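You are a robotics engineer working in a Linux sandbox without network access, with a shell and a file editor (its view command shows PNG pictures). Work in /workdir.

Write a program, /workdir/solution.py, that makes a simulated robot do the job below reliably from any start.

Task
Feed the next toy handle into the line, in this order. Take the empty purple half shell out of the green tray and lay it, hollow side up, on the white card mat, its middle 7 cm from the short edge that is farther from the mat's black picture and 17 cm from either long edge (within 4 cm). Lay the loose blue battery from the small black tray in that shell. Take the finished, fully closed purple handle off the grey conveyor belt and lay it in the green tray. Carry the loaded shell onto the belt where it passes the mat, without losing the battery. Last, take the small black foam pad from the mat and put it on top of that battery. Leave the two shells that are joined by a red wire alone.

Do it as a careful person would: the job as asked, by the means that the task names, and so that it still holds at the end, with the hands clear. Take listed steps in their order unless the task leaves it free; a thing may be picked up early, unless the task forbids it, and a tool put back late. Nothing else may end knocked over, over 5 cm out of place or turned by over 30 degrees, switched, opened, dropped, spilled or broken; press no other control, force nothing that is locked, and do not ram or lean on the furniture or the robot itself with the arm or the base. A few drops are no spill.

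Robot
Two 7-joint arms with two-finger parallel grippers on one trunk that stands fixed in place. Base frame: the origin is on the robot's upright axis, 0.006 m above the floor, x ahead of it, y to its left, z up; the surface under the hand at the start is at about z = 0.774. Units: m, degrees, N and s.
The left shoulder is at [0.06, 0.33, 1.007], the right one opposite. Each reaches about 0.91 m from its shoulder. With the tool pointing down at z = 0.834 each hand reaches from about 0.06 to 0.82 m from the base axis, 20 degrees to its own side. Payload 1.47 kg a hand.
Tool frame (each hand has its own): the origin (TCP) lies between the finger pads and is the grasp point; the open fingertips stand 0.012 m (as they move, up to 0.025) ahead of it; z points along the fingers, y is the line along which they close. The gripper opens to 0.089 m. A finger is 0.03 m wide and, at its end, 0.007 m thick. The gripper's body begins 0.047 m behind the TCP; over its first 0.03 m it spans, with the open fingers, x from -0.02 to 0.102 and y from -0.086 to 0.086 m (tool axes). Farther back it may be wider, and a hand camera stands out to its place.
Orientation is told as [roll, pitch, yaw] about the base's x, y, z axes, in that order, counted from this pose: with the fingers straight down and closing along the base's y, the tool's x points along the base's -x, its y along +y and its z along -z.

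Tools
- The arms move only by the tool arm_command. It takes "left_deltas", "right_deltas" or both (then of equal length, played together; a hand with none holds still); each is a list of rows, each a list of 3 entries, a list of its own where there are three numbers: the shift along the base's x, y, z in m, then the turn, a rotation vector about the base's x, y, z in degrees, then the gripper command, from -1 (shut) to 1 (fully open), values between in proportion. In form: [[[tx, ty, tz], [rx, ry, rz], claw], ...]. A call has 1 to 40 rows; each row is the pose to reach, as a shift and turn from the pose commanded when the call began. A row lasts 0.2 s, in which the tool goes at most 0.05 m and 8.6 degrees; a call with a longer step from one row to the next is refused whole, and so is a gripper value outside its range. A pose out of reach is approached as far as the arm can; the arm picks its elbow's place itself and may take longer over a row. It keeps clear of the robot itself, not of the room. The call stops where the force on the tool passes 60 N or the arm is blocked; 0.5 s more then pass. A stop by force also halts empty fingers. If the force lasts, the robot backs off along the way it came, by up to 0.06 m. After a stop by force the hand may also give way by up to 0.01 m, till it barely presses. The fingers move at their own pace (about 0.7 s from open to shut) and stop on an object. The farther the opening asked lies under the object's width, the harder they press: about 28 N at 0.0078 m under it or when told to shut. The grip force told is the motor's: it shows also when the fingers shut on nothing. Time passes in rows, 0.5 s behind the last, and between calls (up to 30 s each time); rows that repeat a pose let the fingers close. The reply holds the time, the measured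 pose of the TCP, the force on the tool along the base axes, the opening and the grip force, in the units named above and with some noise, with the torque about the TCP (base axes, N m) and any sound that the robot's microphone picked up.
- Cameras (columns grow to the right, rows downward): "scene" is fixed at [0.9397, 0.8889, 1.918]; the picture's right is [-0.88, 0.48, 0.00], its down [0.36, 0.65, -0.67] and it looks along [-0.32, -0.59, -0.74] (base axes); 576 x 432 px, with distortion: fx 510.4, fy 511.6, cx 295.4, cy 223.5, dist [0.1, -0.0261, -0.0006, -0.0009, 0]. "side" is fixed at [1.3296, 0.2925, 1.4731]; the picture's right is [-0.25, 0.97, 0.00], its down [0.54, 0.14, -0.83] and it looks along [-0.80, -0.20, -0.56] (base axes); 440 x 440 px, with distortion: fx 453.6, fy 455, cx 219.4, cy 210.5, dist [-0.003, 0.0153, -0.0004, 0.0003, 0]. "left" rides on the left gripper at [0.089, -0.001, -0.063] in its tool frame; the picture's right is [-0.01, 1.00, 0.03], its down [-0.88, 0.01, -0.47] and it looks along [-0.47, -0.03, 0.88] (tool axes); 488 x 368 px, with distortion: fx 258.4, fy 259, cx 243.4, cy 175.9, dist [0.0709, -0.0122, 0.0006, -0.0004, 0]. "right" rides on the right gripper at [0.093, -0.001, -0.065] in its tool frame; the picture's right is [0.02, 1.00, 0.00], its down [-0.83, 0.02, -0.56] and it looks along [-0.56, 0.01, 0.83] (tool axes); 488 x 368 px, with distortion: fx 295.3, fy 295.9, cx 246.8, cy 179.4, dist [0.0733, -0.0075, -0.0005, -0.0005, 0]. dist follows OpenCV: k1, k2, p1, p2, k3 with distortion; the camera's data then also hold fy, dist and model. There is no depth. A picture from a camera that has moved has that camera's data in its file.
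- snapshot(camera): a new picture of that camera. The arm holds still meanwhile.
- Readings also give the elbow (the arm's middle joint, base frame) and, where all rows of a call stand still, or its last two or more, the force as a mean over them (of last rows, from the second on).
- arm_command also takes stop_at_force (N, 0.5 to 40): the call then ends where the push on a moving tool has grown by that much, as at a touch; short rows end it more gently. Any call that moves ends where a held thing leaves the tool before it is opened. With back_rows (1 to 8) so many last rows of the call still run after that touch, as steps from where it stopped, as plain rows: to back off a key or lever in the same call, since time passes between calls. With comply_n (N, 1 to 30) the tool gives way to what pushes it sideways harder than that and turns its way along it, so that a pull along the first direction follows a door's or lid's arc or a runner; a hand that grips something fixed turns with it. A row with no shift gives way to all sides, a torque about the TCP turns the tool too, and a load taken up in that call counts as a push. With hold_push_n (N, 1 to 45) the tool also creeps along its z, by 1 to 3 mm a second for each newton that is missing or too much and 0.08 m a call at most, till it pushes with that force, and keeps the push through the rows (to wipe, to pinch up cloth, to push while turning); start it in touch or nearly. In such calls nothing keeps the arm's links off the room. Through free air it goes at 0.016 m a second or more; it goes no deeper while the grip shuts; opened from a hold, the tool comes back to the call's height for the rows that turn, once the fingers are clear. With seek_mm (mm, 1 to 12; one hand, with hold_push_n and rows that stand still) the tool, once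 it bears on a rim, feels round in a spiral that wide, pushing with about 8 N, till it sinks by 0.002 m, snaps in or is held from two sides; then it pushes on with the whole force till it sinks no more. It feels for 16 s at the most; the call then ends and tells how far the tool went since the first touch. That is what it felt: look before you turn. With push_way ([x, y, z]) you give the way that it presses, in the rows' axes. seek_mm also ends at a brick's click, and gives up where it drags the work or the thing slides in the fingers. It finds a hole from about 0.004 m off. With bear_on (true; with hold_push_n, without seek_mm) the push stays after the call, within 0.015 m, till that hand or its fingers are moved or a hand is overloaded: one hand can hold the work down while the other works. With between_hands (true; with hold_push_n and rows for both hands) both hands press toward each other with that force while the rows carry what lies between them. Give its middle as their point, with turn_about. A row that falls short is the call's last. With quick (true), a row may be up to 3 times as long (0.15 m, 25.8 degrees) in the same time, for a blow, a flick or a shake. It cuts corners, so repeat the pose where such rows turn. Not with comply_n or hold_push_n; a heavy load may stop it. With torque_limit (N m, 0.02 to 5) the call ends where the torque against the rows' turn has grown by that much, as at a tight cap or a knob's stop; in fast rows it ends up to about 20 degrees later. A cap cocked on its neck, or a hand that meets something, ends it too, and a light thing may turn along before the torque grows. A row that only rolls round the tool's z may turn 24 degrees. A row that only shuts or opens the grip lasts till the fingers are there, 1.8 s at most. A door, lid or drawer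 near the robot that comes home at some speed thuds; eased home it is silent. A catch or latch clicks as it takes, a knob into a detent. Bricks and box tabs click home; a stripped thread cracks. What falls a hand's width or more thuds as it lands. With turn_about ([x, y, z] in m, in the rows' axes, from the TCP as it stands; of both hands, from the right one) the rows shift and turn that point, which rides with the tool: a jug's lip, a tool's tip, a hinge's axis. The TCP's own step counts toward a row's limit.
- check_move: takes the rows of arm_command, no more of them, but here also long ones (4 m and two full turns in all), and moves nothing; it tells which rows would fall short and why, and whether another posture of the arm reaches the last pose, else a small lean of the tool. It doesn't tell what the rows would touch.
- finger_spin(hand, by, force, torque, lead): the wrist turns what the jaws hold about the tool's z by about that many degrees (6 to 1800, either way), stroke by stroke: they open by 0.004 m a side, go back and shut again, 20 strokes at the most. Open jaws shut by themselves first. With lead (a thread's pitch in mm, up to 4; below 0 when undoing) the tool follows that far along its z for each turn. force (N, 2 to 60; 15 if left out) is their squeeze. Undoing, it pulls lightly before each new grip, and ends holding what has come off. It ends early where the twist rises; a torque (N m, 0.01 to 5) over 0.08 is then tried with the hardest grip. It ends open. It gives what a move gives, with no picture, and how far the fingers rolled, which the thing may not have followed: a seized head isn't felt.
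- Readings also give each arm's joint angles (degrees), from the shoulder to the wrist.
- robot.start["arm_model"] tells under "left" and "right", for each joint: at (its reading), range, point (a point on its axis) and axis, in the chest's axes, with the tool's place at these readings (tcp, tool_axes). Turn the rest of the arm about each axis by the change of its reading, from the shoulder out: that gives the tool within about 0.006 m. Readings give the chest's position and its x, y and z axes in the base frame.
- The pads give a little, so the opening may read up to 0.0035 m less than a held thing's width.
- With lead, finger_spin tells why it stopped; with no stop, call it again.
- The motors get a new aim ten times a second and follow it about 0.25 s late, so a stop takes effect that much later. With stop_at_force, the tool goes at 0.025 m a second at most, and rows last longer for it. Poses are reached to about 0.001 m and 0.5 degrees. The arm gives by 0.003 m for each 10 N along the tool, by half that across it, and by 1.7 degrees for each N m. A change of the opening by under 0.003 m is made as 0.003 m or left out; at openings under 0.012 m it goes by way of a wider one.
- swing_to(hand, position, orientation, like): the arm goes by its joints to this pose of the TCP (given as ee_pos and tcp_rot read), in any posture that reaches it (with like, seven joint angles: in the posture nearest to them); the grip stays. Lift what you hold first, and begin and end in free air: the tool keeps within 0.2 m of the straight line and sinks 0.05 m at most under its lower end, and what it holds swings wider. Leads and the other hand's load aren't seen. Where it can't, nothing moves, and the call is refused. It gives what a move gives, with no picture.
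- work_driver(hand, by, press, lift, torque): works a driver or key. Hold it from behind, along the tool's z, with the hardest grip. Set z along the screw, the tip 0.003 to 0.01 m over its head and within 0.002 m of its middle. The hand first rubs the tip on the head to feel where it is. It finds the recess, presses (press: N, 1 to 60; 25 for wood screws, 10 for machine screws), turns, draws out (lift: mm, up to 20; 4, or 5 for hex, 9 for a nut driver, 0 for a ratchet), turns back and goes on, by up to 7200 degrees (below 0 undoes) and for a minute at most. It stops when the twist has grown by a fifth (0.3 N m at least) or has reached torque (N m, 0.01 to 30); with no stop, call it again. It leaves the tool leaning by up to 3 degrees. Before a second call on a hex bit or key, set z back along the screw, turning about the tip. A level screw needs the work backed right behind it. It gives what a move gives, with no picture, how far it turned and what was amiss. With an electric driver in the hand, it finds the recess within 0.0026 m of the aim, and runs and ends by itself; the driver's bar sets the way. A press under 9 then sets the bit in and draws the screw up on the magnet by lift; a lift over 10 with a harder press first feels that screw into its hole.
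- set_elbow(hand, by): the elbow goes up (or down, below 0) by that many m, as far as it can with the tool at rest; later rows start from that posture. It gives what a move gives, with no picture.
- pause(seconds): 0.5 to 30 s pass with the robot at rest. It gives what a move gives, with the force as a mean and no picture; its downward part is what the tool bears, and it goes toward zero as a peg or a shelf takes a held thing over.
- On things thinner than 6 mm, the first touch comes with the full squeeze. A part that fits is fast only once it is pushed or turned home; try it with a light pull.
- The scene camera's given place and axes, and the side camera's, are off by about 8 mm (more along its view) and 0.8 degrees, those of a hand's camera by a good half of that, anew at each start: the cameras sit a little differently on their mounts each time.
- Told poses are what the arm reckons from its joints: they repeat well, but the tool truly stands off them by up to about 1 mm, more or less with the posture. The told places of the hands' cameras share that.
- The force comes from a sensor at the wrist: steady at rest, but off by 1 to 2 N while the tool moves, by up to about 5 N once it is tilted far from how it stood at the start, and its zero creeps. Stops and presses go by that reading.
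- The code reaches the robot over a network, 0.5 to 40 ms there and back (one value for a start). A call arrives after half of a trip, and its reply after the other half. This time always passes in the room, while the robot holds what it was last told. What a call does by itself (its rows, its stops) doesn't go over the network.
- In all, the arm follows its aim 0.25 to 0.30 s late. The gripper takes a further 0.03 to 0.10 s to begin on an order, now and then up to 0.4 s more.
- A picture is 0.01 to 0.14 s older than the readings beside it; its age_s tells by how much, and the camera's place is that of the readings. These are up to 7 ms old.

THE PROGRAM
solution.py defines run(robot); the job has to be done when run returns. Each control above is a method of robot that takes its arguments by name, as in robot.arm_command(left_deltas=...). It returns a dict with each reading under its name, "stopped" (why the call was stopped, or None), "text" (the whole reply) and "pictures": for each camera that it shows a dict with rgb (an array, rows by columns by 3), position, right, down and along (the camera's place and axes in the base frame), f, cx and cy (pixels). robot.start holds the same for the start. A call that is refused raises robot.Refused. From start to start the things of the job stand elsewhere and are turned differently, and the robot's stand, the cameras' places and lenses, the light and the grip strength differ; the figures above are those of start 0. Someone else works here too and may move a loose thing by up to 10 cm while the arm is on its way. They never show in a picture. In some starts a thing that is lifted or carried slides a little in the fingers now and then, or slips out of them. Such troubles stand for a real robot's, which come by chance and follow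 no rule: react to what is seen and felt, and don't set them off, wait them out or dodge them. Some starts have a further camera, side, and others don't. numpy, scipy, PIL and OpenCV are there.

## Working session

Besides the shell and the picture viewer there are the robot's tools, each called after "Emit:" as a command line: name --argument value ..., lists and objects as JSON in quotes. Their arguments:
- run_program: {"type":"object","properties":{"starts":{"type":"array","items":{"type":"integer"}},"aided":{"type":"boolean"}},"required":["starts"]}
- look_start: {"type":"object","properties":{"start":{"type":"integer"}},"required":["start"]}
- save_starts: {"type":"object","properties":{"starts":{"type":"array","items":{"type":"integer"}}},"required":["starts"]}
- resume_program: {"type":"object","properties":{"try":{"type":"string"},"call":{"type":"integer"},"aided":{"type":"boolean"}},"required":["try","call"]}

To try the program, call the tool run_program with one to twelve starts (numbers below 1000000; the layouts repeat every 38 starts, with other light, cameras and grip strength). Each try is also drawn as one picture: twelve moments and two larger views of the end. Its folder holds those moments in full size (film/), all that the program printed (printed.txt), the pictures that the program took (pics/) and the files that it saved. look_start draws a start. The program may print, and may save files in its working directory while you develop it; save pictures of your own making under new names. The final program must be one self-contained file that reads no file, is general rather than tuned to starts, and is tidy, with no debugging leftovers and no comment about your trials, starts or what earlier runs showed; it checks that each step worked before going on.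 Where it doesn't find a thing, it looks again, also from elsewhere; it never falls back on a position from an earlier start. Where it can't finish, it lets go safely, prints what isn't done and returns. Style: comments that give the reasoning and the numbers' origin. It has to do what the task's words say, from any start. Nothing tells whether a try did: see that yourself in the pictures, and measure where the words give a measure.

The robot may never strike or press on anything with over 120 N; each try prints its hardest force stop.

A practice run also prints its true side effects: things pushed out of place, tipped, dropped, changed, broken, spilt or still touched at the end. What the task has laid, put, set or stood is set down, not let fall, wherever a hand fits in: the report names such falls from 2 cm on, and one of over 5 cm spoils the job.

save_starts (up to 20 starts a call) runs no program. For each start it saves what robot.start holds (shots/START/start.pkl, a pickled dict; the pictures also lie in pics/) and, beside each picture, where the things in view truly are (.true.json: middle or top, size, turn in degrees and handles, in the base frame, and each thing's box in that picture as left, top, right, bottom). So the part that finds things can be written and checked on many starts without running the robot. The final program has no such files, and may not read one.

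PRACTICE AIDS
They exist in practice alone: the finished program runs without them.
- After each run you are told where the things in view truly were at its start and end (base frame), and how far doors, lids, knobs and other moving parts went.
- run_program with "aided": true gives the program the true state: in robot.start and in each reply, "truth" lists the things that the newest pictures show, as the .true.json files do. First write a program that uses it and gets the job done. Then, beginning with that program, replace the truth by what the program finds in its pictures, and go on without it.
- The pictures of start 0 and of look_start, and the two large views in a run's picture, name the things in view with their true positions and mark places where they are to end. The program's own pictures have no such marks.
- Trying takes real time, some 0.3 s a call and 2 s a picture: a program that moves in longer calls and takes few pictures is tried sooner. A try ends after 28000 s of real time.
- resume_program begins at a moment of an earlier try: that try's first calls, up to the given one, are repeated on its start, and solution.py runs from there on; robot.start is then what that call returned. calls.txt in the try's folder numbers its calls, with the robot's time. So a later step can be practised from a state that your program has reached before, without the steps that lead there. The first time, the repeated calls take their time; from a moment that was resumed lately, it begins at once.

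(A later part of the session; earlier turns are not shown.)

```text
truly, parts that move: toy handle number one minus button slides from 0 (shut) to 1 (open) mm: -0 at the start, -0 to -0 on the way, -0 at the end; toy handle number one plus button slides from 0 (shut) to 1 (open) mm: -0 at the start, -0 to -0 on the way, -0 at the end; toy handle number one mode button slides from 0 (shut) to 1 (open) mm: -0 at the start, -0 to -0 on the way, -0 at the end; toy handle number one power button slides from 0 (shut) to 1 (open) mm: -0 at the start, -0 to -0 on the way, -0 at the end; start button slides from 0 (shut) to 4 (open) mm: -0 at the start, -0 to -0 on the way, -0 at the end; stop button slides from 0 (shut) to 4 (open) mm: -0 at the start, -0 to -0 on the way, -0 at the end; main switch turns from -45 (shut) to 45 (open) degrees: 45 at the start, 45 to 45 on the way, 45 at the end; direction switch turns from -30 (shut) to 30 (open) degrees: -30 at the start, -30 to -30 on the way, -30 at the end
All steps are done.

start 7630: the program ran to its end; ended at 278 s after 182 calls; force stops 0; side effects: none; picture: runs/037_start7630/film.png
truly, at the start (base frame, m): spare back shell middle [0.317, -0.17, 0.799], turned -83.0 degrees; card mat top [0.353, 0.324, 0.791], turned -83.0 degrees; spare battery middle [0.381, 0.015, 0.798], turned 100.0 degrees; finished handle number eleven middle [0.703, 0.218, 0.805], turned -59.0 degrees; shell tray top [0.31, -0.229, 0.791], turned -83.0 degrees; conveyor belt top [0.681, 0.31, 0.788], turned -85.0 degrees; foam pad middle [0.387, 0.421, 0.797]; wire tool rest middle [0.43, -0.068, 0.816], turned -80.0 degrees; toy handle number one power button middle [0.387, 0.254, 0.814], slid to -0.0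 (shut 0.0, open 0.001); toy handle number one mode button middle [0.372, 0.252, 0.813], slid to -0.0 (shut 0.0, open 0.001); battery middle [0.375, 0.297, 0.802], turned -76.0 degrees; toy handle number one plus button middle [0.359, 0.249, 0.813], slid to -0.0 (shut 0.0, open 0.001); front shell middle [0.365, 0.25, 0.802], turned -80.0 degrees; toy handle number one minus button middle [0.346, 0.247, 0.812], slid to -0.0 (shut 0.0, open 0.001); toy handle number one middle [0.363, 0.294, 0.798], turned -76.0 degrees; battery lead middle [0.339, 0.269, 0.801]
truly, at the end (base frame, m): spare back shell middle [0.677, 0.317, 0.796], turned 7.0 degrees; card mat top [0.353, 0.324, 0.791], turned -83.0 degrees; spare battery middle [0.676, 0.329, 0.798], turned -173.0 degrees; finished handle number eleven middle [0.314, -0.228, 0.808], turned -83.0 degrees; shell tray top [0.311, -0.229, 0.791], turned -83.0 degrees; conveyor belt top [0.681, 0.31, 0.788], turned -85.0 degrees; foam pad middle [0.672, 0.33, 0.81]; crumpled wad of tape middle [0.198, 0.582, 0.842], turned -13.0 degrees; foam tray middle [0.324, 0.715, 0.815], turned -81.0 degrees; main switch middle [0.466, -0.565, 0.862], turned to 45.0 degrees (shut -45.0, open 45.0); round parts dish middle [0.308, 0.836, 0.848], turned -85.0 degrees; flat strip of tape middle [0.203, 0.554, 0.791], turned -100.0 degrees; direction switch middle [0.461, -0.515, 0.862], turned to -30.0 degrees (shut -30.0, open 30.0); emergency stop knob middle [0.516, -0.555, 0.873], slid to 0.0 (shut 0.0, open 0.008); speed dial middle [0.457, -0.465, 0.862], turned to 0.0 degrees (shut -90.0, open 90.0); padded hammer middle [0.382, 0.522, 0.808], turned 5.0 degrees
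truly, parts that move: toy handle number one power button slides from 0 (shut) to 1 (open) mm: -0 at the start, -0 to -0 on the way, -0 at the end; toy handle number one mode button slides from 0 (shut) to 1 (open) mm: -0 at the start, -0 to -0 on the way, -0 at the end; toy handle number one plus button slides from 0 (shut) to 1 (open) mm: -0 at the start, -0 to -0 on the way, -0 at the end; toy handle number one minus button slides from 0 (shut) to 1 (open) mm: -0 at the start, -0 to -0 on the way, -0 at the end; start button slides from 0 (shut) to 4 (open) mm: -0 at the start, -0 to -0 on the way, -0 at the end; stop button slides from 0 (shut) to 4 (open) mm: -0 at the start, -0 to -0 on the way, -0 at the end; reset button slides from 0 (shut) to 4 (open) mm: -0 at the start, -0 to -0 on the way, -0 at the end; main switch turns from -45 (shut) to 45 (open) degrees: 45 at the start, 45 to 45 on the way, 45 at the end
All steps are done.

start 7631: the program ran to its end; ended at 284 s after 181 calls; force stops 0; side effects: none; picture: runs/037_start7631/film.png
truly, at the start (base frame, m): spare back shell middle [0.42, -0.251, 0.783], turned -93.0 degrees; card mat top [0.462, 0.258, 0.775], turned -92.0 degrees; spare battery middle [0.447, -0.049, 0.782], turned 104.0 degrees; finished handle number eleven middle [0.791, 0.093, 0.789], turned -66.0 degrees; shell tray top [0.403, -0.308, 0.775], turned -93.0 degrees; conveyor belt top [0.783, 0.188, 0.772], turned -94.0 degrees; foam pad middle [0.512, 0.348, 0.781]; start button middle [0.438, -0.443, 0.841], slid to -0.0 (shut 0.0, open 0.004); shell tray middle [0.403, -0.308, 0.796], turned -93.0 degrees; wire tool rest middle [0.464, -0.149, 0.8], turned -103.0 degrees; stop button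 middle [0.435, -0.483, 0.841], slid to -0.0 (shut 0.0, open 0.004); reset button middle [0.483, -0.521, 0.841], slid to -0.0 (shut 0.0, open 0.004); toy handle number one minus button middle [0.442, 0.183, 0.796], slid to -0.0 (shut 0.0, open 0.001); toy handle number one plus button middle [0.455, 0.183, 0.797], slid to -0.0 (shut 0.0, open 0.001); toy handle number one mode button middle [0.468, 0.183, 0.797], slid to -0.0 (shut 0.0, open 0.001); speed dial middle [0.43, -0.537, 0.846], turned to 0.0 degrees (shut -90.0, open 90.0)
truly, at the end (base frame, m): spare back shell middle [0.733, 0.248, 0.78], turned -2.0 degrees; card mat top [0.462, 0.258, 0.775], turned -92.0 degrees; spare battery middle [0.734, 0.26, 0.782], turned 178.0 degrees; finished handle number eleven middle [0.408, -0.309, 0.792], turned -93.0 degrees; shell tray top [0.403, -0.308, 0.775], turned -93.0 degrees; conveyor belt top [0.783, 0.188, 0.772], turned -94.0 degrees; foam pad middle [0.731, 0.262, 0.794]; main switch middle [0.423, -0.637, 0.846], turned to 45.0 degrees (shut -45.0, open 45.0); direction switch middle [0.427, -0.587, 0.846], turned to -30.0 degrees (shut -30.0, open 30.0); crumpled wad of tape middle [0.353, 0.539, 0.826], turned -22.0 degrees; emergency stop knob middle [0.474, -0.636, 0.857], slid to 0.0 (shut 0.0, open 0.008); speed dial middle [0.43, -0.537, 0.846], turned to 0.0 degrees (shut -90.0, open 90.0); stop button middle [0.435, -0.483, 0.841], slid to -0.0 (shut 0.0, open 0.004); flat strip of tape middle [0.353, 0.51, 0.775], turned -109.0 degrees; reset button middle [0.483, -0.521, 0.841], slid to -0.0 (shut 0.0, open 0.004); start button middle [0.438, -0.443, 0.841], slid to -0.0 (shut 0.0, open 0.004)
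truly, parts that move: start button slides from 0 (shut) to 4 (open) mm: -0 at the start, -0 to -0 on the way, -0 at the end; stop button slides from 0 (shut) to 4 (open) mm: -0 at the start, -0 to -0 on the way, -0 at the end; reset button slides from 0 (shut) to 4 (open) mm: -0 at the start, -0 to -0 on the way, -0 at the end; toy handle number one minus button slides from 0 (shut) to 1 (open) mm: -0 at the start, -0 to -0 on the way, -0 at the end; toy handle number one plus button slides from 0 (shut) to 1 (open) mm: -0 at the start, -0 to -0 on the way, -0 at the end; toy handle number one mode button slides from 0 (shut) to 1 (open) mm: -0 at the start, -0 to -0 on the way, -0 at the end; speed dial turns from -90 (shut) to 90 (open) degrees: 0 at the start, 0 to 0 on the way, 0 at the end; toy handle number one power button slides from 0 (shut) to 1 (open) mm: -0 at the start, -0 to -0 on the way, -0 at the end
All steps are done.

start 7632: the program ran to its end; ended at 286 s after 182 calls; force stops 0; side effects: none; picture: runs/037_start7632/film.png
truly, at the start (base frame, m): spare back shell middle [0.518, -0.268, 0.787], turned -90.0 degrees; card mat top [0.514, 0.212, 0.779], turned -94.0 degrees; spare battery middle [0.492, -0.099, 0.787], turned 119.0 degrees; finished handle number eleven middle [0.85, 0.049, 0.794], turned -67.0 degrees; shell tray top [0.504, -0.327, 0.78], turned -90.0 degrees; conveyor belt top [0.834, 0.134, 0.777], turned -96.0 degrees; foam pad middle [0.567, 0.3, 0.785]; toy handle number one minus button middle [0.492, 0.138, 0.801], slid to -0.0 (shut 0.0, open 0.001); toy handle number one plus button middle [0.505, 0.138, 0.801], slid to -0.0 (shut 0.0, open 0.001); toy handle number one mode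 button middle [0.519, 0.137, 0.802], slid to -0.0 (shut 0.0, open 0.001); toy handle number one power button middle [0.534, 0.137, 0.802], slid to -0.0 (shut 0.0, open 0.001); battery lead middle [0.49, 0.16, 0.789]; front shell middle [0.512, 0.138, 0.791], turned -91.0 degrees; toy handle number one middle [0.519, 0.181, 0.787], turned -87.0 degrees; battery middle [0.531, 0.182, 0.791], turned -87.0 degrees; flat strip of tape middle [0.358, 0.254, 0.78], turned -64.0 degrees
truly, at the end (base frame, m): spare back shell middle [0.816, 0.19, 0.784], turned -94.0 degrees; card mat top [0.514, 0.212, 0.779], turned -94.0 degrees; spare battery middle [0.826, 0.19, 0.786], turned 86.0 degrees; finished handle number eleven middle [0.508, -0.327, 0.797], turned -91.0 degrees; shell tray top [0.504, -0.326, 0.78], turned -90.0 degrees; conveyor belt top [0.834, 0.134, 0.777], turned -96.0 degrees; foam pad middle [0.83, 0.191, 0.799]; speed dial middle [0.463, -0.582, 0.851], turned to 0.0 degrees (shut -90.0, open 90.0); crumpled wad of tape middle [0.413, 0.495, 0.831], turned -24.0 degrees; stop button middle [0.468, -0.528, 0.845], slid to -0.0 (shut 0.0, open 0.004); reset button middle [0.516, -0.567, 0.845], slid to -0.0 (shut 0.0, open 0.004); start button middle [0.472, -0.488, 0.845], slid to -0.0 (shut 0.0, open 0.004); round parts dish middle [0.57, 0.724, 0.836], turned -96.0 degrees; foam tray middle [0.562, 0.601, 0.803], turned -93.0 degrees; foam tray middle [0.575, 0.853, 0.803], turned -93.0 degrees
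truly, parts that move: toy handle number one minus button slides from 0 (shut) to 1 (open) mm: -0 at the start, -0 to -0 on the way, -0 at the end; toy handle number one plus button slides from 0 (shut) to 1 (open) mm: -0 at the start, -0 to -0 on the way, -0 at the end; toy handle number one mode button slides from 0 (shut) to 1 (open) mm: -0 at the start, -0 to -0 on the way, -0 at the end; toy handle number one power button slides from 0 (shut) to 1 (open) mm: -0 at the start, -0 to -0 on the way, -0 at the end; start button slides from 0 (shut) to 4 (open) mm: -0 at the start, -0 to -0 on the way, -0 at the end; stop button slides from 0 (shut) to 4 (open) mm: -0 at the start, -0 to -0 on the way, -0 at the end; speed dial turns from -90 (shut) to 90 (open) degrees: 0 at the start, 0 to 0 on the way, 0 at the end; reset button slides from 0 (shut) to 4 (open) mm: -0 at the start, -0 to -0 on the way, -0 at the end
All steps are done.

start 7635: the program ran to its end; ended at 304 s after 183 calls; force stops 0; side effects: none; picture: runs/037_start7635/film.png
truly, at the start (base frame, m): spare back shell middle [0.365, -0.327, 0.786], turned 99.0 degrees; card mat top [0.415, 0.307, 0.778], turned -84.0 degrees; spare battery middle [0.439, -0.015, 0.785], turned 73.0 degrees; finished handle number eleven middle [0.776, 0.201, 0.792], turned -69.0 degrees; shell tray top [0.37, -0.267, 0.778], turned 99.0 degrees; conveyor belt top [0.743, 0.287, 0.775], turned -85.0 degrees; foam pad middle [0.451, 0.403, 0.784]; toy handle number one minus button middle [0.406, 0.229, 0.799], slid to -0.0 (shut 0.0, open 0.001); toy handle number one plus button middle [0.419, 0.232, 0.8], slid to -0.0 (shut 0.0, open 0.001); toy handle number one mode button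 middle [0.432, 0.234, 0.8], slid to -0.0 (shut 0.0, open 0.001); toy handle number one power button middle [0.447, 0.236, 0.801], slid to -0.0 (shut 0.0, open 0.001); front shell middle [0.425, 0.233, 0.789], turned -81.0 degrees; wire tool rest middle [0.484, -0.093, 0.803], turned -75.0 degrees; battery lead middle [0.4, 0.251, 0.788]; crumpled wad of tape middle [0.327, 0.043, 0.779], turned -123.0 degrees; crumpled wad of tape middle [0.29, 0.044, 0.779], turned -10.0 degrees
truly, at the end (base frame, m): spare back shell middle [0.737, 0.292, 0.783], turned -173.0 degrees; card mat top [0.415, 0.307, 0.778], turned -84.0 degrees; spare battery middle [0.738, 0.281, 0.785], turned -174.0 degrees; finished handle number eleven middle [0.375, -0.26, 0.795], turned -81.0 degrees; shell tray top [0.37, -0.267, 0.778], turned 99.0 degrees; conveyor belt top [0.743, 0.287, 0.775], turned -85.0 degrees; foam pad middle [0.74, 0.276, 0.797]; crumpled wad of tape middle [0.265, 0.567, 0.829], turned -13.0 degrees; foam tray middle [0.392, 0.698, 0.802], turned -82.0 degrees; round parts dish middle [0.379, 0.82, 0.835], turned -85.0 degrees; flat strip of tape middle [0.268, 0.539, 0.778], turned -100.0 degrees; main switch middle [0.513, -0.584, 0.849], turned to 45.0 degrees (shut -45.0, open 45.0); direction switch middle [0.509, -0.534, 0.849], turned to -30.0 degrees (shut -30.0, open 30.0); speed dial middle [0.505, -0.484, 0.849], turned to 0.0 degrees (shut -90.0, open 90.0); stop button middle [0.501, -0.43, 0.844], slid to -0.0 (shut 0.0, open 0.004); padded hammer middle [0.447, 0.504, 0.795], turned 5.0 degrees
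truly, parts that move: toy handle number one minus button slides from 0 (shut) to 1 (open) mm: -0 at the start, -0 to -0 on the way, -0 at the end; toy handle number one plus button slides from 0 (shut) to 1 (open) mm: -0 at the start, -0 to -0 on the way, -0 at the end; toy handle number one mode button slides from 0 (shut) to 1 (open) mm: -0 at the start, -0 to -0 on the way, -0 at the end; toy handle number one power button slides from 0 (shut) to 1 (open) mm: -0 at the start, -0 to -0 on the way, -0 at the end; start button slides from 0 (shut) to 4 (open) mm: -0 at the start, -0 to -0 on the way, -0 at the end; stop button slides from 0 (shut) to 4 (open) mm: -0 at the start, -0 to -0 on the way, -0 at the end; speed dial turns from -90 (shut) to 90 (open) degrees: 0 at the start, 0 to 0 on the way, 0 at the end; main switch turns from -45 (shut) to 45 (open) degrees: 45 at the start, 45 to 45 on the way, 45 at the end
All steps are done.

start 7637: the program ran to its end; ended at 328 s after 201 calls; force stops 0; side effects: none; picture: runs/037_start7637/film.png
truly, at the start (base frame, m): spare back shell middle [0.314, -0.321, 0.794], turned 93.0 degrees; card mat top [0.35, 0.297, 0.786], turned -87.0 degrees; spare battery middle [0.349, -0.011, 0.793], turned 116.0 degrees; finished handle number eleven middle [0.706, 0.169, 0.8], turned -60.0 degrees; shell tray top [0.326, -0.262, 0.786], turned 93.0 degrees; conveyor belt top [0.676, 0.255, 0.783], turned -89.0 degrees; foam pad middle [0.392, 0.39, 0.792]; wire tool rest middle [0.395, -0.099, 0.811], turned -87.0 degrees; start button middle [0.386, -0.404, 0.852], slid to -0.0 (shut 0.0, open 0.004); shell tray middle [0.326, -0.262, 0.807], turned 93.0 degrees; toy handle number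 one power button middle [0.378, 0.224, 0.809], slid to -0.0 (shut 0.0, open 0.001); toy handle number one mode button middle [0.362, 0.223, 0.808], slid to -0.0 (shut 0.0, open 0.001); stop button middle [0.387, -0.444, 0.852], slid to -0.0 (shut 0.0, open 0.004); toy handle number one plus button middle [0.349, 0.222, 0.808], slid to -0.0 (shut 0.0, open 0.001); toy handle number one minus button middle [0.336, 0.22, 0.807], slid to -0.0 (shut 0.0, open 0.001); front shell middle [0.355, 0.222, 0.797], turned -84.0 degrees
truly, at the end (base frame, m): spare back shell middle [0.674, 0.26, 0.791], turned 3.0 degrees; card mat top [0.35, 0.297, 0.786], turned -87.0 degrees; spare battery middle [0.673, 0.271, 0.793], turned -177.0 degrees; finished handle number eleven middle [0.329, -0.263, 0.803], turned -87.0 degrees; shell tray top [0.326, -0.262, 0.786], turned 93.0 degrees; conveyor belt top [0.676, 0.255, 0.783], turned -89.0 degrees; foam pad middle [0.671, 0.274, 0.805]; main switch middle [0.389, -0.599, 0.857], turned to 45.0 degrees (shut -45.0, open 45.0); crumpled wad of tape middle [0.217, 0.567, 0.837], turned -17.0 degrees; direction switch middle [0.388, -0.549, 0.857], turned to -30.0 degrees (shut -30.0, open 30.0); emergency stop knob middle [0.44, -0.593, 0.868], slid to 0.0 (shut 0.0, open 0.008); foam tray middle [0.353, 0.689, 0.81], turned -86.0 degrees; speed dial middle [0.388, -0.499, 0.857], turned to 0.0 degrees (shut -90.0, open 90.0); round parts dish middle [0.348, 0.811, 0.843], turned -89.0 degrees; flat strip of tape middle [0.219, 0.538, 0.786], turned -104.0 degrees; stop button middle [0.387, -0.444, 0.852], slid to -0.0 (shut 0.0, open 0.004)
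truly, parts that move: start button slides from 0 (shut) to 4 (open) mm: -0 at the start, -0 to -0 on the way, -0 at the end; toy handle number one power button slides from 0 (shut) to 1 (open) mm: -0 at the start, -0 to -0 on the way, -0 at the end; toy handle number one mode button slides from 0 (shut) to 1 (open) mm: -0 at the start, -0 to -0 on the way, -0 at the end; stop button slides from 0 (shut) to 4 (open) mm: -0 at the start, -0 to -0 on the way, -0 at the end; toy handle number one plus button slides from 0 (shut) to 1 (open) mm: -0 at the start, -0 to -0 on the way, -0 at the end; toy handle number one minus button slides from 0 (shut) to 1 (open) mm: -0 at the start, -0 to -0 on the way, -0 at the end; reset button slides from 0 (shut) to 4 (open) mm: -0 at the start, -0 to -0 on the way, -0 at the end; main switch turns from -45 (shut) to 45 (open) degrees: 45 at the start, 45 to 45 on the way, 45 at the end
All steps are done.
```

```bash
cd /workdir && dev/key "" 4
```

```text
== 037_start7600: survey:T@67 shell_to_:T@114 battery_t:T@156 handle_to:T@196 shell_to_:T@243 pad_to_ba:T@278 stand_bac:T@283 
== 037_start7602: survey:T@67 shell_to_:T@114 battery_t:T@156 handle_to:T@195 shell_to_:T@239 pad_to_ba:T@367 stand_bac:T@373 
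== 037_start7622: survey:T@65 shell_to_:T@125 battery_t:T@165 handle_to:T@196 shell_to_:T@248 pad_to_ba:T@284 stand_bac:T@289 
== 037_start7624: survey:T@68 shell_to_:T@125 battery_t:T@177 handle_to:T@208 shell_to_:T@258 pad_to_ba:T@294 stand_bac:T@300 
== 037_start7626: survey:T@64 shell_to_:T@123 battery_t:T@163 handle_to:T@192 shell_to_:T@240 pad_to_ba:T@275 stand_bac:T@280 
== 037_start7628: survey:T@64 shell_to_:T@111 battery_t:T@137 handle_to:T@183 shell_to_:T@233 pad_to_ba:T@270 stand_bac:T@276 
== 037_start7629: survey:T@67 shell_to_:T@116 battery_t:T@158 handle_to:T@199 shell_to_:T@248 pad_to_ba:T@285 stand_bac:T@290 
== 037_start7630: survey:T@65 shell_to_:T@121 battery_t:T@161 handle_to:T@191 shell_to_:T@236 pad_to_ba:T@272 stand_bac:T@277 
== 037_start7631: survey:T@67 shell_to_:T@114 battery_t:T@156 handle_to:T@196 shell_to_:T@242 pad_to_ba:T@278 stand_bac:T@284 
== 037_start7632: survey:T@70 shell_to_:T@115 battery_t:T@155 handle_to:T@186 shell_to_:T@241 pad_to_ba:T@280 stand_bac:T@286 
== 037_start7635: survey:T@65 shell_to_:T@127 battery_t:T@170 handle_to:T@213 shell_to_:T@261 pad_to_ba:T@298 stand_bac:T@304 
== 037_start7637: survey:T@67 shell_to_:T@131 battery_t:T@201 handle_to:T@241 shell_to_:T@287 pad_to_ba:T@323 stand_bac:T@328 
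```

```bash
cd /workdir && n=$(grep -n 'STEP shell_to_belt' runs/037_start7602/log.txt | cut -d: -f1); tail -n +$n runs/037_start7602/log.txt | grep -e snap -e block -e KEY -e TOUCH -e LIES -e 'fit pad' -e 'w 0.0[01]' | sed -E 's/ q \[[^]]*\]//; s/ F \[[^]]*\]//; s/, / /g; s/ +/ /g; s/\b0\././g; s/pad_to_battery.//; s/array//g' | cut -c1-75 | head -60; grep -e '^snap.*battery_to_shell' runs/037_start7637/log.txt | awk '{printf "%s:%s ",$2,$4}' | sed 's/battery_to_shell.//g'
```

```text
KEY STEP shell_to_belt True t 239.9
snap 30 left find/wide_views/look
 block 1 .83 [.423 .364] .45 [.341 .31 ] .38 [.389 .49 ]
snap 31 left find/look
snap 32 left find/spot_pad/look
 block 2 .77 [.422 .364] .27 [.429 .379] .25 [.44 .326]
snap 33 left bring/take/hover
 block 1 .66 [.423 .365] .44 [.438 .329] .38 [.433 .39 ]
 l 260.4 n 2 [.4229 .3643 .8142] [110 0 0] w .0125 1.0 
 l 261.7 n 4 [.4226 .364 .8566] [110 0 0] w .0125 1.3 
 l 264.7 n 12 [.7037 .2571 .8699] [94 0 0] w .0125 1.4 
snap 34 left bring/lay_in_shell/home_in
 l 265.9 n 3 [.7038 .2572 .84] [94 0 0] w .0125 1.5 
 l 267.8 n 7 [.704 .2572 .8298] [94 0 0] w .0125 .9 T 
snap 35 left pad_on_shell/find/look
 block 1 .87 [.676 .212]
 fit pad q .00 [.7054 .2539 .8063] [93.8 -2.5 . ]
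 fit pad q .16 [.678 .2057 .8063] [161.7 . -.5]
 fit pad q .02 [.6437 .2147 .8063] [166.3 -. . ]
 fit pad q .25 [.6815 .2447 .8062] [96.5 -. -1.8]
 LIES pad_on_shell False
snap 36 left find/look
snap 37 left find/spot_pad/look
 block 2 .83 [.67 .211]
snap 38 left bring/take/hover
 block 1 .75 [.671 .211] .18 [.662 .241] .17 [.631 .194]
 l 323.8 n 13 [.398 .0682 .8148] [-86 -20 0] w .0312 .4 T TOUCH
snap 39 left pad_on_shell/find/look
 block 1
 fit pad q .00 [.7056 .254 .8063] [94. -2.5 -. ]
 fit pad q .02 [.6116 .2059 .8093] [90.2 -1. 87.8]
 fit pad q .00 [.6716 .1565 .8081] [90. -.9 91.4]
 fit pad q .00 [.6361 .2146 .8064] [91.1 . -1. ]
 LIES pad_on_shell False
snap 40 left find/look
snap 41 left find/spot_pad/look
 block 2 .84 [.398 .084]
snap 42 left bring/take/hover
 block 1 .91 [.399 .083]
 l 351.4 n 2 [.3975 .0843 .8148] [5 0 0] w .0125 1.2 
 l 352.8 n 4 [.3977 .084 .857] [5 0 0] w .0121 1.3 
 l 355.9 n 13 [.7035 .2585 .8694] [94 0 0] w .0121 .9 
snap 43 left bring/lay_in_shell/home_in
 l 357.1 n 3 [.7035 .2579 .8398] [94 0 0] w .0121 1.1 
 l 359.1 n 7 [.7038 .2578 .83] [94 0 0] w .0121 .6 T 
snap 44 left pad_on_shell/find/look
 block 1 .41 [.704 .257]
 fit pad q .98 [.7042 .2576 .8065] [92.8 -2.5 .3]
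 LIES pad_on_shell (([15.7 1.1 5. ]) ([-1.2 .1 .3]))
KEY STEP True t 367.9
KEY STEP stand_back True t 373.0
KEY PRINT All steps are done.
15:find/wide_views/look 16:find/look 17:draw_battery/hover 18:find/look 19:bring/take/hover 20:bring/lay_in_shell/home_in 21:battery_in_shell/find/look 22:battery_in_shell/find/look 28:shell_to_belt/battery_in_shell/find/look 30:shell_to_belt/battery_in_shell/find/look 
```

```bash
cd /workdir && cat dev/mk && wc -l dev/p1.py dev/p2.py dev/p3.py && cat dev/p1.py
```

```text
#!/bin/bash
cd /workdir; cat dev/p1.py dev/p2.py dev/p3.py > dev/sol.py
cp dev/sol.py solution.py; for f in "$@"; do cat dev/$f.py >> solution.py; done; python3 -m py_compile solution.py && wc -l dev/sol.py
  427 dev/p1.py
  224 dev/p2.py
  631 dev/p3.py
 1282 total
"""Feed the next toy handle into the line.

Every step is the same loop: see where things are, move one of them, see whether it lies as asked,
and if not go round again. So a thing that was moved or has slipped needs no code of its own.

Things are found by colour and shape: a plan view of a picture is searched for the footprint, then
the outline of a simple solid model is fitted to the picture's edges. The program knows the sizes
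of the parts and of the robot; all places and heights come from the cameras and from touch.

Units: m, degrees, N. A pose is a 4 x 4 matrix in the base frame.
"""
from collections import namedtuple
from itertools import islice, product

import cv2
import numpy as np
from scipy.spatial.transform import Rotation

# --------------------------------------------------------------------------------------- geometry

UP = np.array([0.0, 0.0, 1.0])


def frame(at=(0, 0, 0), yaw=0, pitch=0, roll=0):
    pose = np.eye(4)
    pose[:3, :3] = Rotation.from_euler("ZYX", [yaw, pitch, roll], degrees=True).as_matrix()
    pose[:3, 3] = at
    return pose


def angles(pose):
    """Yaw, pitch and roll, as frame() takes them."""
    return Rotation.from_matrix(pose[:3, :3]).as_euler("ZYX", degrees=True)


def yaw_of(pose):
    return np.degrees(np.arctan2(pose[1, 0], pose[0, 0]))


def origin(pose):
    return pose[:3, 3]


def out_of(pose, points):
    """Points given in the pose's own frame, told in the base frame."""
    return np.asarray(points) @ pose[:3, :3].T + origin(pose)


def into(pose, points):
    """Points given in the base frame, told in the pose's own frame."""
    return (np.asarray(points) - origin(pose)) @ pose[:3, :3]


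def shifted(pose, by):
    pose = pose.copy()
    pose[:3, 3] += by
    return pose


def apart(a, b):
    """Level distance between two poses."""
    return np.linalg.norm((origin(a) - origin(b))[:2])


def wrap(angle, period=360):
    return (angle + period / 2) % period - period / 2


def box(xs, ys, zs):
    return np.array(list(product(xs, ys, zs)), float)


def lathe(profile, first=0, last=360):
    """Points of a body turned about x, from (x, radius) pairs; 180 to 360 is its lower half."""
    turns = np.radians(np.arange(first, last + 1, 15))
    return np.array([(x, r * np.cos(a), r * np.sin(a)) for x, r in profile for a in turns])


# ---------------------------------------------------------------------------------------- colours
# Each gives, for every pixel of a view, a value over 0 where it has that colour; +-1 is sure.
# They use log ratios to the green channel, which the exposure hardly changes. Typical ratios
# (blue, red): purple plastic (0.7, 0), battery sleeve (0.6, -0.7), green tray (-1.2, -0.35), bench
# (-0.15, -0.25), belt (0.05, -0.1), mat (0, 0). Glare can halve them; the borders allow for that.

def purple(view):
    """Includes blue, so that a battery is no hole in the shell that it lies in."""
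    return (view.blue - 0.25) / 0.15


def blue(view):
    return np.minimum((view.blue - 0.2) / 0.2, (-0.3 - view.red) / 0.2)


def green(view):
    return (-0.45 - view.blue) / 0.2


def white(view):
    return (view.light + 0.3) / 0.2


def black(view):
    """Dark and without a hue."""
    return np.minimum((-0.5 - view.light) / 0.3, (0.22 - np.hypot(view.blue, view.red)) / 0.12)


def black_on_bench(view):
    """The bench may be as dark as the black tray and hardly green, so the border is set between
    the two as this view shows them. Includes blue, so that the battery is no hole in its tray."""
    bench, tray = np.percentile(view.red[(view.light < -0.8) & (np.abs(view.blue) < 0.4)], (35, 92))
    less_green = 3 * (view.red - (bench + tray) / 2) / max(tray - bench, 0.1)
    return np.maximum(np.minimum((-0.5 - view.light) / 0.3, less_green), blue(view))


def dark(view):
    return (-0.7 - view.light) / 0.5


# ----------------------------------------------------------------------------------------- things

class Thing:
    """A solid model (convex pieces; x along its length, z up) and where it was last seen."""

    def __init__(self, name, pieces, colour, rest=0.0, period=180, pitch=0.0):
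        self.name, self.pieces, self.colour = name, pieces, colour
        self.rest = rest        # height of its origin over what it lies on
        self.period = period    # turn after which it looks the same
        self.lying = frame(rest * UP, 0, pitch)     # its pose in the level frame under it
        self.length, self.width, self.height = np.ptp(np.vstack(pieces), axis=0)
        self.walls = None       # points that fingers have to stay clear of
        self.snags = []         # where the fingertips were in failed tries to take it
        self.doubted = None     # the pose at which a close view last failed to show it
        self.pose = None

    def solid(self, pose):
        return [out_of(pose, piece) for piece in self.pieces]

    def covers(self, pose):
        """Whether a pose is within the thing's length and width."""
        if self.pose is None:
            return False
        x, y, _ = np.abs(into(self.pose, origin(pose)))
        return x < self.length / 2 and y < self.width / 2

    def gaps(self, pose, points):
        """Level distances to the nearest of the points, from nine places along the thing."""
        spine = out_of(pose, box(np.linspace(-0.4, 0.4, 9) * self.length, (0,), (0,)))
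        return np.linalg.norm((spine[:, None] - points)[..., :2], axis=2).min(axis=1, initial=1)

    def both_ways(self, goals):
        """Each goal either way round, the one that turns the thing less first."""
        return [pose for goal in goals
                for pose in sorted((goal, goal @ frame(yaw=180)),
                                   key=lambda way: abs(wrap(yaw_of(way) - yaw_of(self.pose))))]


# Shell and handle share one profile, 175 mm long: tapering body, collar and neck (at +x).
BODY = [(-0.0875, 0.010), (-0.082, 0.013), (0.045, 0.0187)]
COLLAR = [(0.045, 0.017), (0.0575, 0.017)]
NECK = [(0.0575, 0.0127), (0.0875, 0.0127)]
TAPER = -2.5    # pitch at which they lie on the tapering body
RIM = 0.0168    # height of their axis then, and so of the shell's rim
BAY = 0.012     # middle of the battery bay along the shell


def skin(first=0):
    """Points all over the profile, a centimetre apart along it."""
    xs = np.linspace(-0.0875, 0.0875, 19)
    return lathe(zip(xs, np.interp(xs, *np.transpose(BODY + COLLAR + NECK))), first)


def shell_model():
    # The neck is made of strips because one looks through its open end.
    neck = [lathe(NECK, first, first + 45) for first in range(180, 360, 45)]
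    shell = Thing("shell", [lathe(BODY, 180), lathe(COLLAR, 180)] + neck, purple, RIM, 360, TAPER)
    shell.walls = skin(180) - 0.002 * UP    # fingertips may come down right to the rim
    return shell


def handle_model():
    handle = Thing("handle", [lathe(BODY), lathe(COLLAR), lathe(NECK)], purple, RIM, 360, TAPER)
    handle.walls = skin()
    return handle


def battery_model():
    # An AA cell, 14 x 50 mm. Only the upper part of the sleeve is modelled, as strips, so that
    # the outline runs where the blue meets the bare end cap.
    end = [(0.0238, 0.007), (0.025, 0.0058), (0.025, 0.0046)]
    sleeve = end + [(-x, r) for x, r in end]
    return Thing("battery", [lathe(sleeve, a, a + 30) for a in range(-30, 210, 30)], blue, 0.007)


def pad_model():
    return Thing("pad", [box((-0.0175, 0.0175), (-0.0072, 0.0072), (-0.005, 0.005))], black, 0.005)


def tray_model(name, floor, rim, height, colour):
    """floor and rim are inner half lengths and half widths; the rim is 3 mm wide."""
    floor, rim = np.r_[floor, -height], np.r_[rim, 0]
    corners = [box((-x, x), (-y, y), (z,)) for x, y, z in (floor, rim + (0.003, 0.003, 0))]
    tray = Thing(name, [np.vstack(corners)], colour, height)
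    side = np.linspace(-1, 1, 40)
    ring = np.vstack([box(side, (-1, 1), (1,)), box((-1, 1), side, (1,))])
    tray.walls = np.vstack([ring * corner for corner in np.linspace(floor, rim, 5)])
    return tray


def mat_model():
    """The white part of the 0.52 x 0.34 mat: four strips round the black picture (at +x)."""
    strips = [((-0.26, 0.031), (-0.17, 0.17)), ((0.237, 0.26), (-0.17, 0.17)),
              ((-0.26, 0.26), (-0.17, -0.068)), ((-0.26, 0.26), (0.068, 0.17))]
    return Thing("mat", [box(xs, ys, (0,)) for xs, ys in strips], white, 0.0, 360)


# ----------------------------------------------------------------------------------------- seeing

FAIR_MATCH = 0.28   # of search(): a thing in plain view has 0.5 to 0.9
WEAK_FIT = 0.4      # of fit(): what is left of an outline in glare or in the gripper's shadow
FAIR_FIT = 0.52     # most of the outline is found
GOOD_FIT = 0.73


class View:
    """One picture, freed of lens distortion and colour cast, with its camera's pose. If no cast
    is given, the picture's bright parts are taken to be white."""

    def __init__(self, picture, mount_error=np.eye(4), cast=None):
        rgb = np.asarray(picture["rgb"], np.float32)
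        if cast is None:
            cast = np.median(rgb[rgb.mean(2) > 0.85 * np.percentile(rgb.mean(2), 93)], axis=0)
        self.cast = cast / cast.mean()
        self.focal = np.array([picture["f"], picture.get("fy", picture["f"])])
        self.centre = np.array([picture["cx"], picture["cy"]])
        lens = np.vstack([np.c_[np.diag(self.focal), self.centre], UP])
        source = cv2.initUndistortRectifyMap(lens, np.array(picture.get("dist", np.zeros(5))),
                                             None, lens, rgb.shape[1::-1], cv2.CV_32FC1)
        self.hidden = (cv2.remap(np.ones(rgb.shape[:2]), *source, cv2.INTER_LINEAR) < 0.99)
        rgb = cv2.remap(rgb, *source, cv2.INTER_LINEAR, borderMode=cv2.BORDER_REPLICATE)
        self.rgb = (cv2.GaussianBlur(rgb, (0, 0), 0.6) / self.cast).astype(np.float32)
        logs = np.log(self.rgb + 12)    # the 12 keeps the grain of dark pixels from being a hue
        self.red, self.blue = logs[..., 0] - logs[..., 1], logs[..., 2] - logs[..., 1]
        self.light = logs.mean(axis=2) - np.float32(np.percentile(logs.mean(axis=2), 93))
        axes = np.transpose([picture["right"], picture["down"], picture["along"]])
        told = frame(picture["position"], *Rotation.from_matrix(axes).as_euler("ZYX", degrees=True))
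        self.pose = told @ mount_error

    def project(self, points):
        seen = into(self.pose, points)
        return seen[..., :2] / np.maximum(seen[..., 2:], 0.005) * self.focal + self.centre

    def cover(self, solid, grow=0):
        """Mask of the pixels that a solid covers."""
        mask = np.zeros(self.hidden.shape, np.uint8)
        for piece in solid:
            corners = np.round(self.project(piece) * 16).astype(np.int32)
            cv2.fillConvexPoly(mask, cv2.convexHull(corners), 1, shift=4)
        return cv2.dilate(mask, np.ones((2 * grow + 1, 2 * grow + 1), np.uint8)) > 0

    def plan(self, values, middle, cell, cells):
        """Pixel values laid out on the level plane through middle; 0 where it isn't seen."""
        steps = np.arange(-cells, cells + 1) * cell
        points = middle + np.stack(np.meshgrid(steps, steps, [0.0]), axis=-1)[:, :, 0]
        return sample(values * ~self.hidden, self.project(points))

    def outline(self, solid):
        """Points every 2.5 px along the visible outline of a solid, and its outward normals."""
        points, normals = [], []
        for piece in solid:
            ring = piece[cv2.convexHull(self.project(piece).astype(np.float32),
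                                        returnPoints=False)[:, 0]]
            ahead = np.roll(ring, -1, axis=0)
            sides = self.project(ahead) - self.project(ring)
            lengths = np.linalg.norm(sides, axis=1) + 1e-9
            marks = np.r_[0, np.cumsum(np.minimum(lengths, 600))]
            part, side = np.modf(np.interp(np.arange(0, marks[-1], 2.5), marks, range(len(marks))))
            side = side.astype(int) % len(ring)
            points.append(ring[side] + part[:, None] * (ahead - ring)[side])
            normals.append((sides[:, ::-1] * (1, -1) / lengths[:, None])[side])
        points, normals = np.vstack(points), np.vstack(normals)
        pixels = self.project(points)[None]
        free = sample(~(self.hidden | self.cover(solid)), pixels + 2.5 * normals)[0] > 0.99
        free &= sample(~self.hidden, pixels - 2.5 * normals)[0] > 0.99
        return points[free], normals[free]

    def edges(self, colour, points, normals, span):
        """For each outline point the sharpest edge within span px along its normal at which the
        colour ends, and how sure that is (0 to 1)."""
        steps = np.arange(-span - 3, span + 3.1, 0.5)
        lines = self.project(points)[:, None] + steps[:, None] * normals[:, None]
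        rgb, inside = sample(self.rgb, lines), sample(np.clip(colour(self), -1, 1), lines)
        seen = sample(~self.hidden, lines) > 0.99
        sharp = np.linalg.norm(rgb[:, 7:-3] - rgb[:, 3:-7], axis=2)
        sure = np.clip(inside[:, :-10] - inside[:, 10:], 0, 1) * (seen[:, :-10] & seen[:, 10:])
        rows, best = np.arange(len(points)), np.argmax((sharp * sure)[:, 1:-1], axis=1) + 1
        before, peak, after = (sharp[rows, best + k] for k in (-1, 0, 1))
        bend = np.maximum(2 * peak - before - after, 1e-6)
        vertex = np.clip((after - before) / (2 * bend), -1, 1)  # of a parabola through the three
        return lines[rows, best + 5] + 0.5 * vertex[:, None] * normals, sure[rows, best]


def sample(image, pixels):
    return cv2.remap(image.astype(np.float32), np.clip(pixels, -9, 9999).astype(np.float32), None,
                     cv2.INTER_LINEAR)


def fit(thing, pose, view, leeway, spans=(12, 6, 3, 2)):
    """Fit the thing's outline to the edges in the view, looking for them within ever smaller
    spans (px). leeway tells how far each of x, y, z, yaw, pitch and roll may well be off the given
    pose; a seventh unknown takes up the blur that makes every outline a little wide or narrow.
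    Returns the pose and the share of the visible outline that lies on an edge."""
    def posed(step):
        change = step[:6] * leeway
        return pose @ frame(change[:3], *change[3:])

    def misses(step):
        return ((view.project(out_of(posed(step), own)) - edge) * normals).sum(1) + 0.4 * step[6]

    step = np.zeros(7)
    for span in spans:
        points, normals = view.outline(thing.solid(posed(step)))
        if len(points) < 8:
            return pose, 0.0
        own = into(posed(step), points)
        edge, sure = view.edges(thing.colour, points, normals, span)
        for _ in range(4):
            # Gauss-Newton with Cauchy weights. Neighbouring points err alike, so all of them
            # together count as 40 measurements, each good to a quarter of the span.
            miss = misses(step)
            slopes = np.array([misses(step + 0.01 * unit) - miss for unit in np.eye(7)]) / 0.01
            weights = sure / (1 + (3 * miss / span) ** 2) * 40 / len(miss) / (span / 4) ** 2
            step -= np.linalg.solve(slopes * weights @ slopes.T + np.eye(7),
                                    slopes * weights @ miss + step)
    return posed(step), np.mean((np.abs(misses(step)) < 1.8) & (sure > 0.4))


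def ribbed(view, pose):
    """Whether one looks into a shell, rather than on the smooth outside of a shell or handle.
    Along both sides of the inside, ribs make the brightness ripple by 10 % or more; outside it is
    4 % at most. The buttons of a handle lie along one line only."""
    lines = box(np.arange(-0.07, 0.04, 0.001), (-0.011, -0.009, -0.007, 0.007, 0.009, 0.011), (0,))
    light = sample(view.light, view.project(out_of(pose, lines))[None]).reshape(-1, 2, 3).mean(2)
    return np.abs(2 * light[3:-3] - light[:-6] - light[6:]).mean(axis=0).min() > 0.06


def peaks(values, spacing):
    """The three highest peaks of a square map, each with its place in cells from the middle."""
    values, middle = values.copy(), len(values) // 2
    for _ in range(3):
        _, value, _, (column, row) = cv2.minMaxLoc(values)
        yield value, np.array([column - middle, row - middle, 0])
        cv2.circle(values, (column, row), spacing, 0, -1)


def search(thing, view, middle, radius):
    """Where the thing's footprint best matches its colour on the level plane within radius of
    middle. Returns up to three (match, pose), best first: 1 is a footprint full of that colour
    with none of it around, 0 a plain area."""
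    cell = min(thing.width / 10, 0.008)
    border = max(2, round(0.2 * thing.width / cell))
    half = int(np.hypot(thing.length, thing.width) / 2 / cell) + border + 2
    cells = int(radius / cell)
    plan = view.plan(np.clip(thing.colour(view) + 1, 0, 2) / 2, middle, cell, cells + half)
    best, best_yaw = np.zeros((2, 2 * cells + 1, 2 * cells + 1), np.float32)
    for yaw in range(0, thing.period, 5):
        foot = np.zeros((2 * half + 1, 2 * half + 1), np.uint8)
        for piece in thing.solid(frame(yaw=yaw)):
            corners = np.round((piece[:, :2] / cell + half) * 16).astype(np.int32)
            cv2.fillConvexPoly(foot, cv2.convexHull(corners), 1, shift=4)
        around = (cv2.distanceTransform(1 - foot, cv2.DIST_L2, 3) <= border) & (foot == 0)
        stamp = foot / foot.sum() - around / around.sum()
        match = cv2.matchTemplate(plan, stamp.astype(np.float32), cv2.TM_CCORR)
        best_yaw[match > best] = yaw
        best = np.maximum(best, match)
    return [(match, frame(middle + cell * at, best_yaw[at[1] + cells, at[0] + cells]))
            for match, at in peaks(best, int(thing.length / 2 / cell))]


def faint_edges(view, middle, cell, cells):
    """Plan view with three layers: sharp changes of brightness along y and along x (1 is a clear
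    edge), and how plain and dark it is (0 to 1)."""
    light = cv2.GaussianBlur(view.plan(view.light, middle, cell, cells), (0, 0), 0.6)
    grey = view.plan(np.hypot(view.blue, view.red) < 0.3, middle, cell, cells)
    slope = np.array(np.gradient(light))
    sharp = np.array(np.gradient(light - cv2.GaussianBlur(light, (0, 0), 2)))   # no soft shadows
    # Left out are the picture's coloured lines and the echoes that flank a sharpened edge.
    real = cv2.erode(grey, np.ones((3, 3))) * ((sharp * slope).sum(0) > (slope ** 2).sum(0) / 4)
    sharp *= real * np.minimum(1, np.hypot(*slope) / (np.hypot(*sharp) + 1e-6))
    # From one millimetre to the next, brightness changes by 3 % or more across an edge; within a
    # face, a camera's grain makes up to 2 %.
    plain = np.clip(2 - np.hypot(*slope) / 0.02, 0, 1) * (light < -0.6) * grey
    return np.dstack([*sharp / 0.03, plain]).astype(np.float32)


def search_block(thing, views, middle, radius):
    """Like search(), for the pad, whose colour is that of the black picture under it. It is told
    by its top: a plain dark rectangle with a faint but sharp edge on all four sides. Printed
    shapes lie lower, so they don't show at the same place in views from different sides."""
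    cell = 0.001
    cells = int((radius + thing.length) / cell)
    found = []
    for roll, width, height in ((0, thing.width, thing.height), (90, thing.height, thing.width)):
        centre = middle + (height / 2 - thing.rest) * UP
        plans = [faint_edges(view, centre + height / 2 * UP, cell, cells) for view in views]
        long, wide = int(thing.length / 2 / cell), round(width / 2 / cell)
        for yaw in range(0, 180, 5):
            turn = cv2.getRotationMatrix2D((cells, cells), yaw, 1)
            cos, sin = turn[0, :2]
            cues = []
            for plan in plans:
                y, x, plain = cv2.split(cv2.warpAffine(plan, turn, plan.shape[:2]))
                ends = np.abs(cv2.blur(np.clip(cos * x + sin * y, -1, 1), (1, 2 * wide - 1)))
                sides = np.abs(cv2.blur(np.clip(cos * y - sin * x, -1, 1), (2 * long - 1, 1)))
                cues.append([cv2.dilate(ends, np.ones((1, 3))), cv2.dilate(sides, np.ones((3, 1))),
                             cv2.blur(plain, (2 * long - 5, 2 * wide - 5))])
            ends, sides, plain = np.mean(cues, axis=0)
            edges = [np.roll(ends, -long, 1), np.roll(ends, long, 1),
                     np.roll(sides, -wide, 0), np.roll(sides, wide, 0)]
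            match = (np.prod(np.add(edges, 0.03), axis=0) ** 0.25 - 0.03) * plain ** 2
            match *= 0.85 if roll else 1    # the narrow face is more often mimicked by print
            found += [(value, frame(centre, yaw) @ frame(cell * at, roll=roll))
                      for value, at in peaks(match, long)]
    best = []
    for match, pose in sorted(found, key=lambda one: -one[0]):
        if len(best) < 3 and all(apart(pose, other) > thing.width for _, other in best):
            best.append((match, pose))
    return best
```

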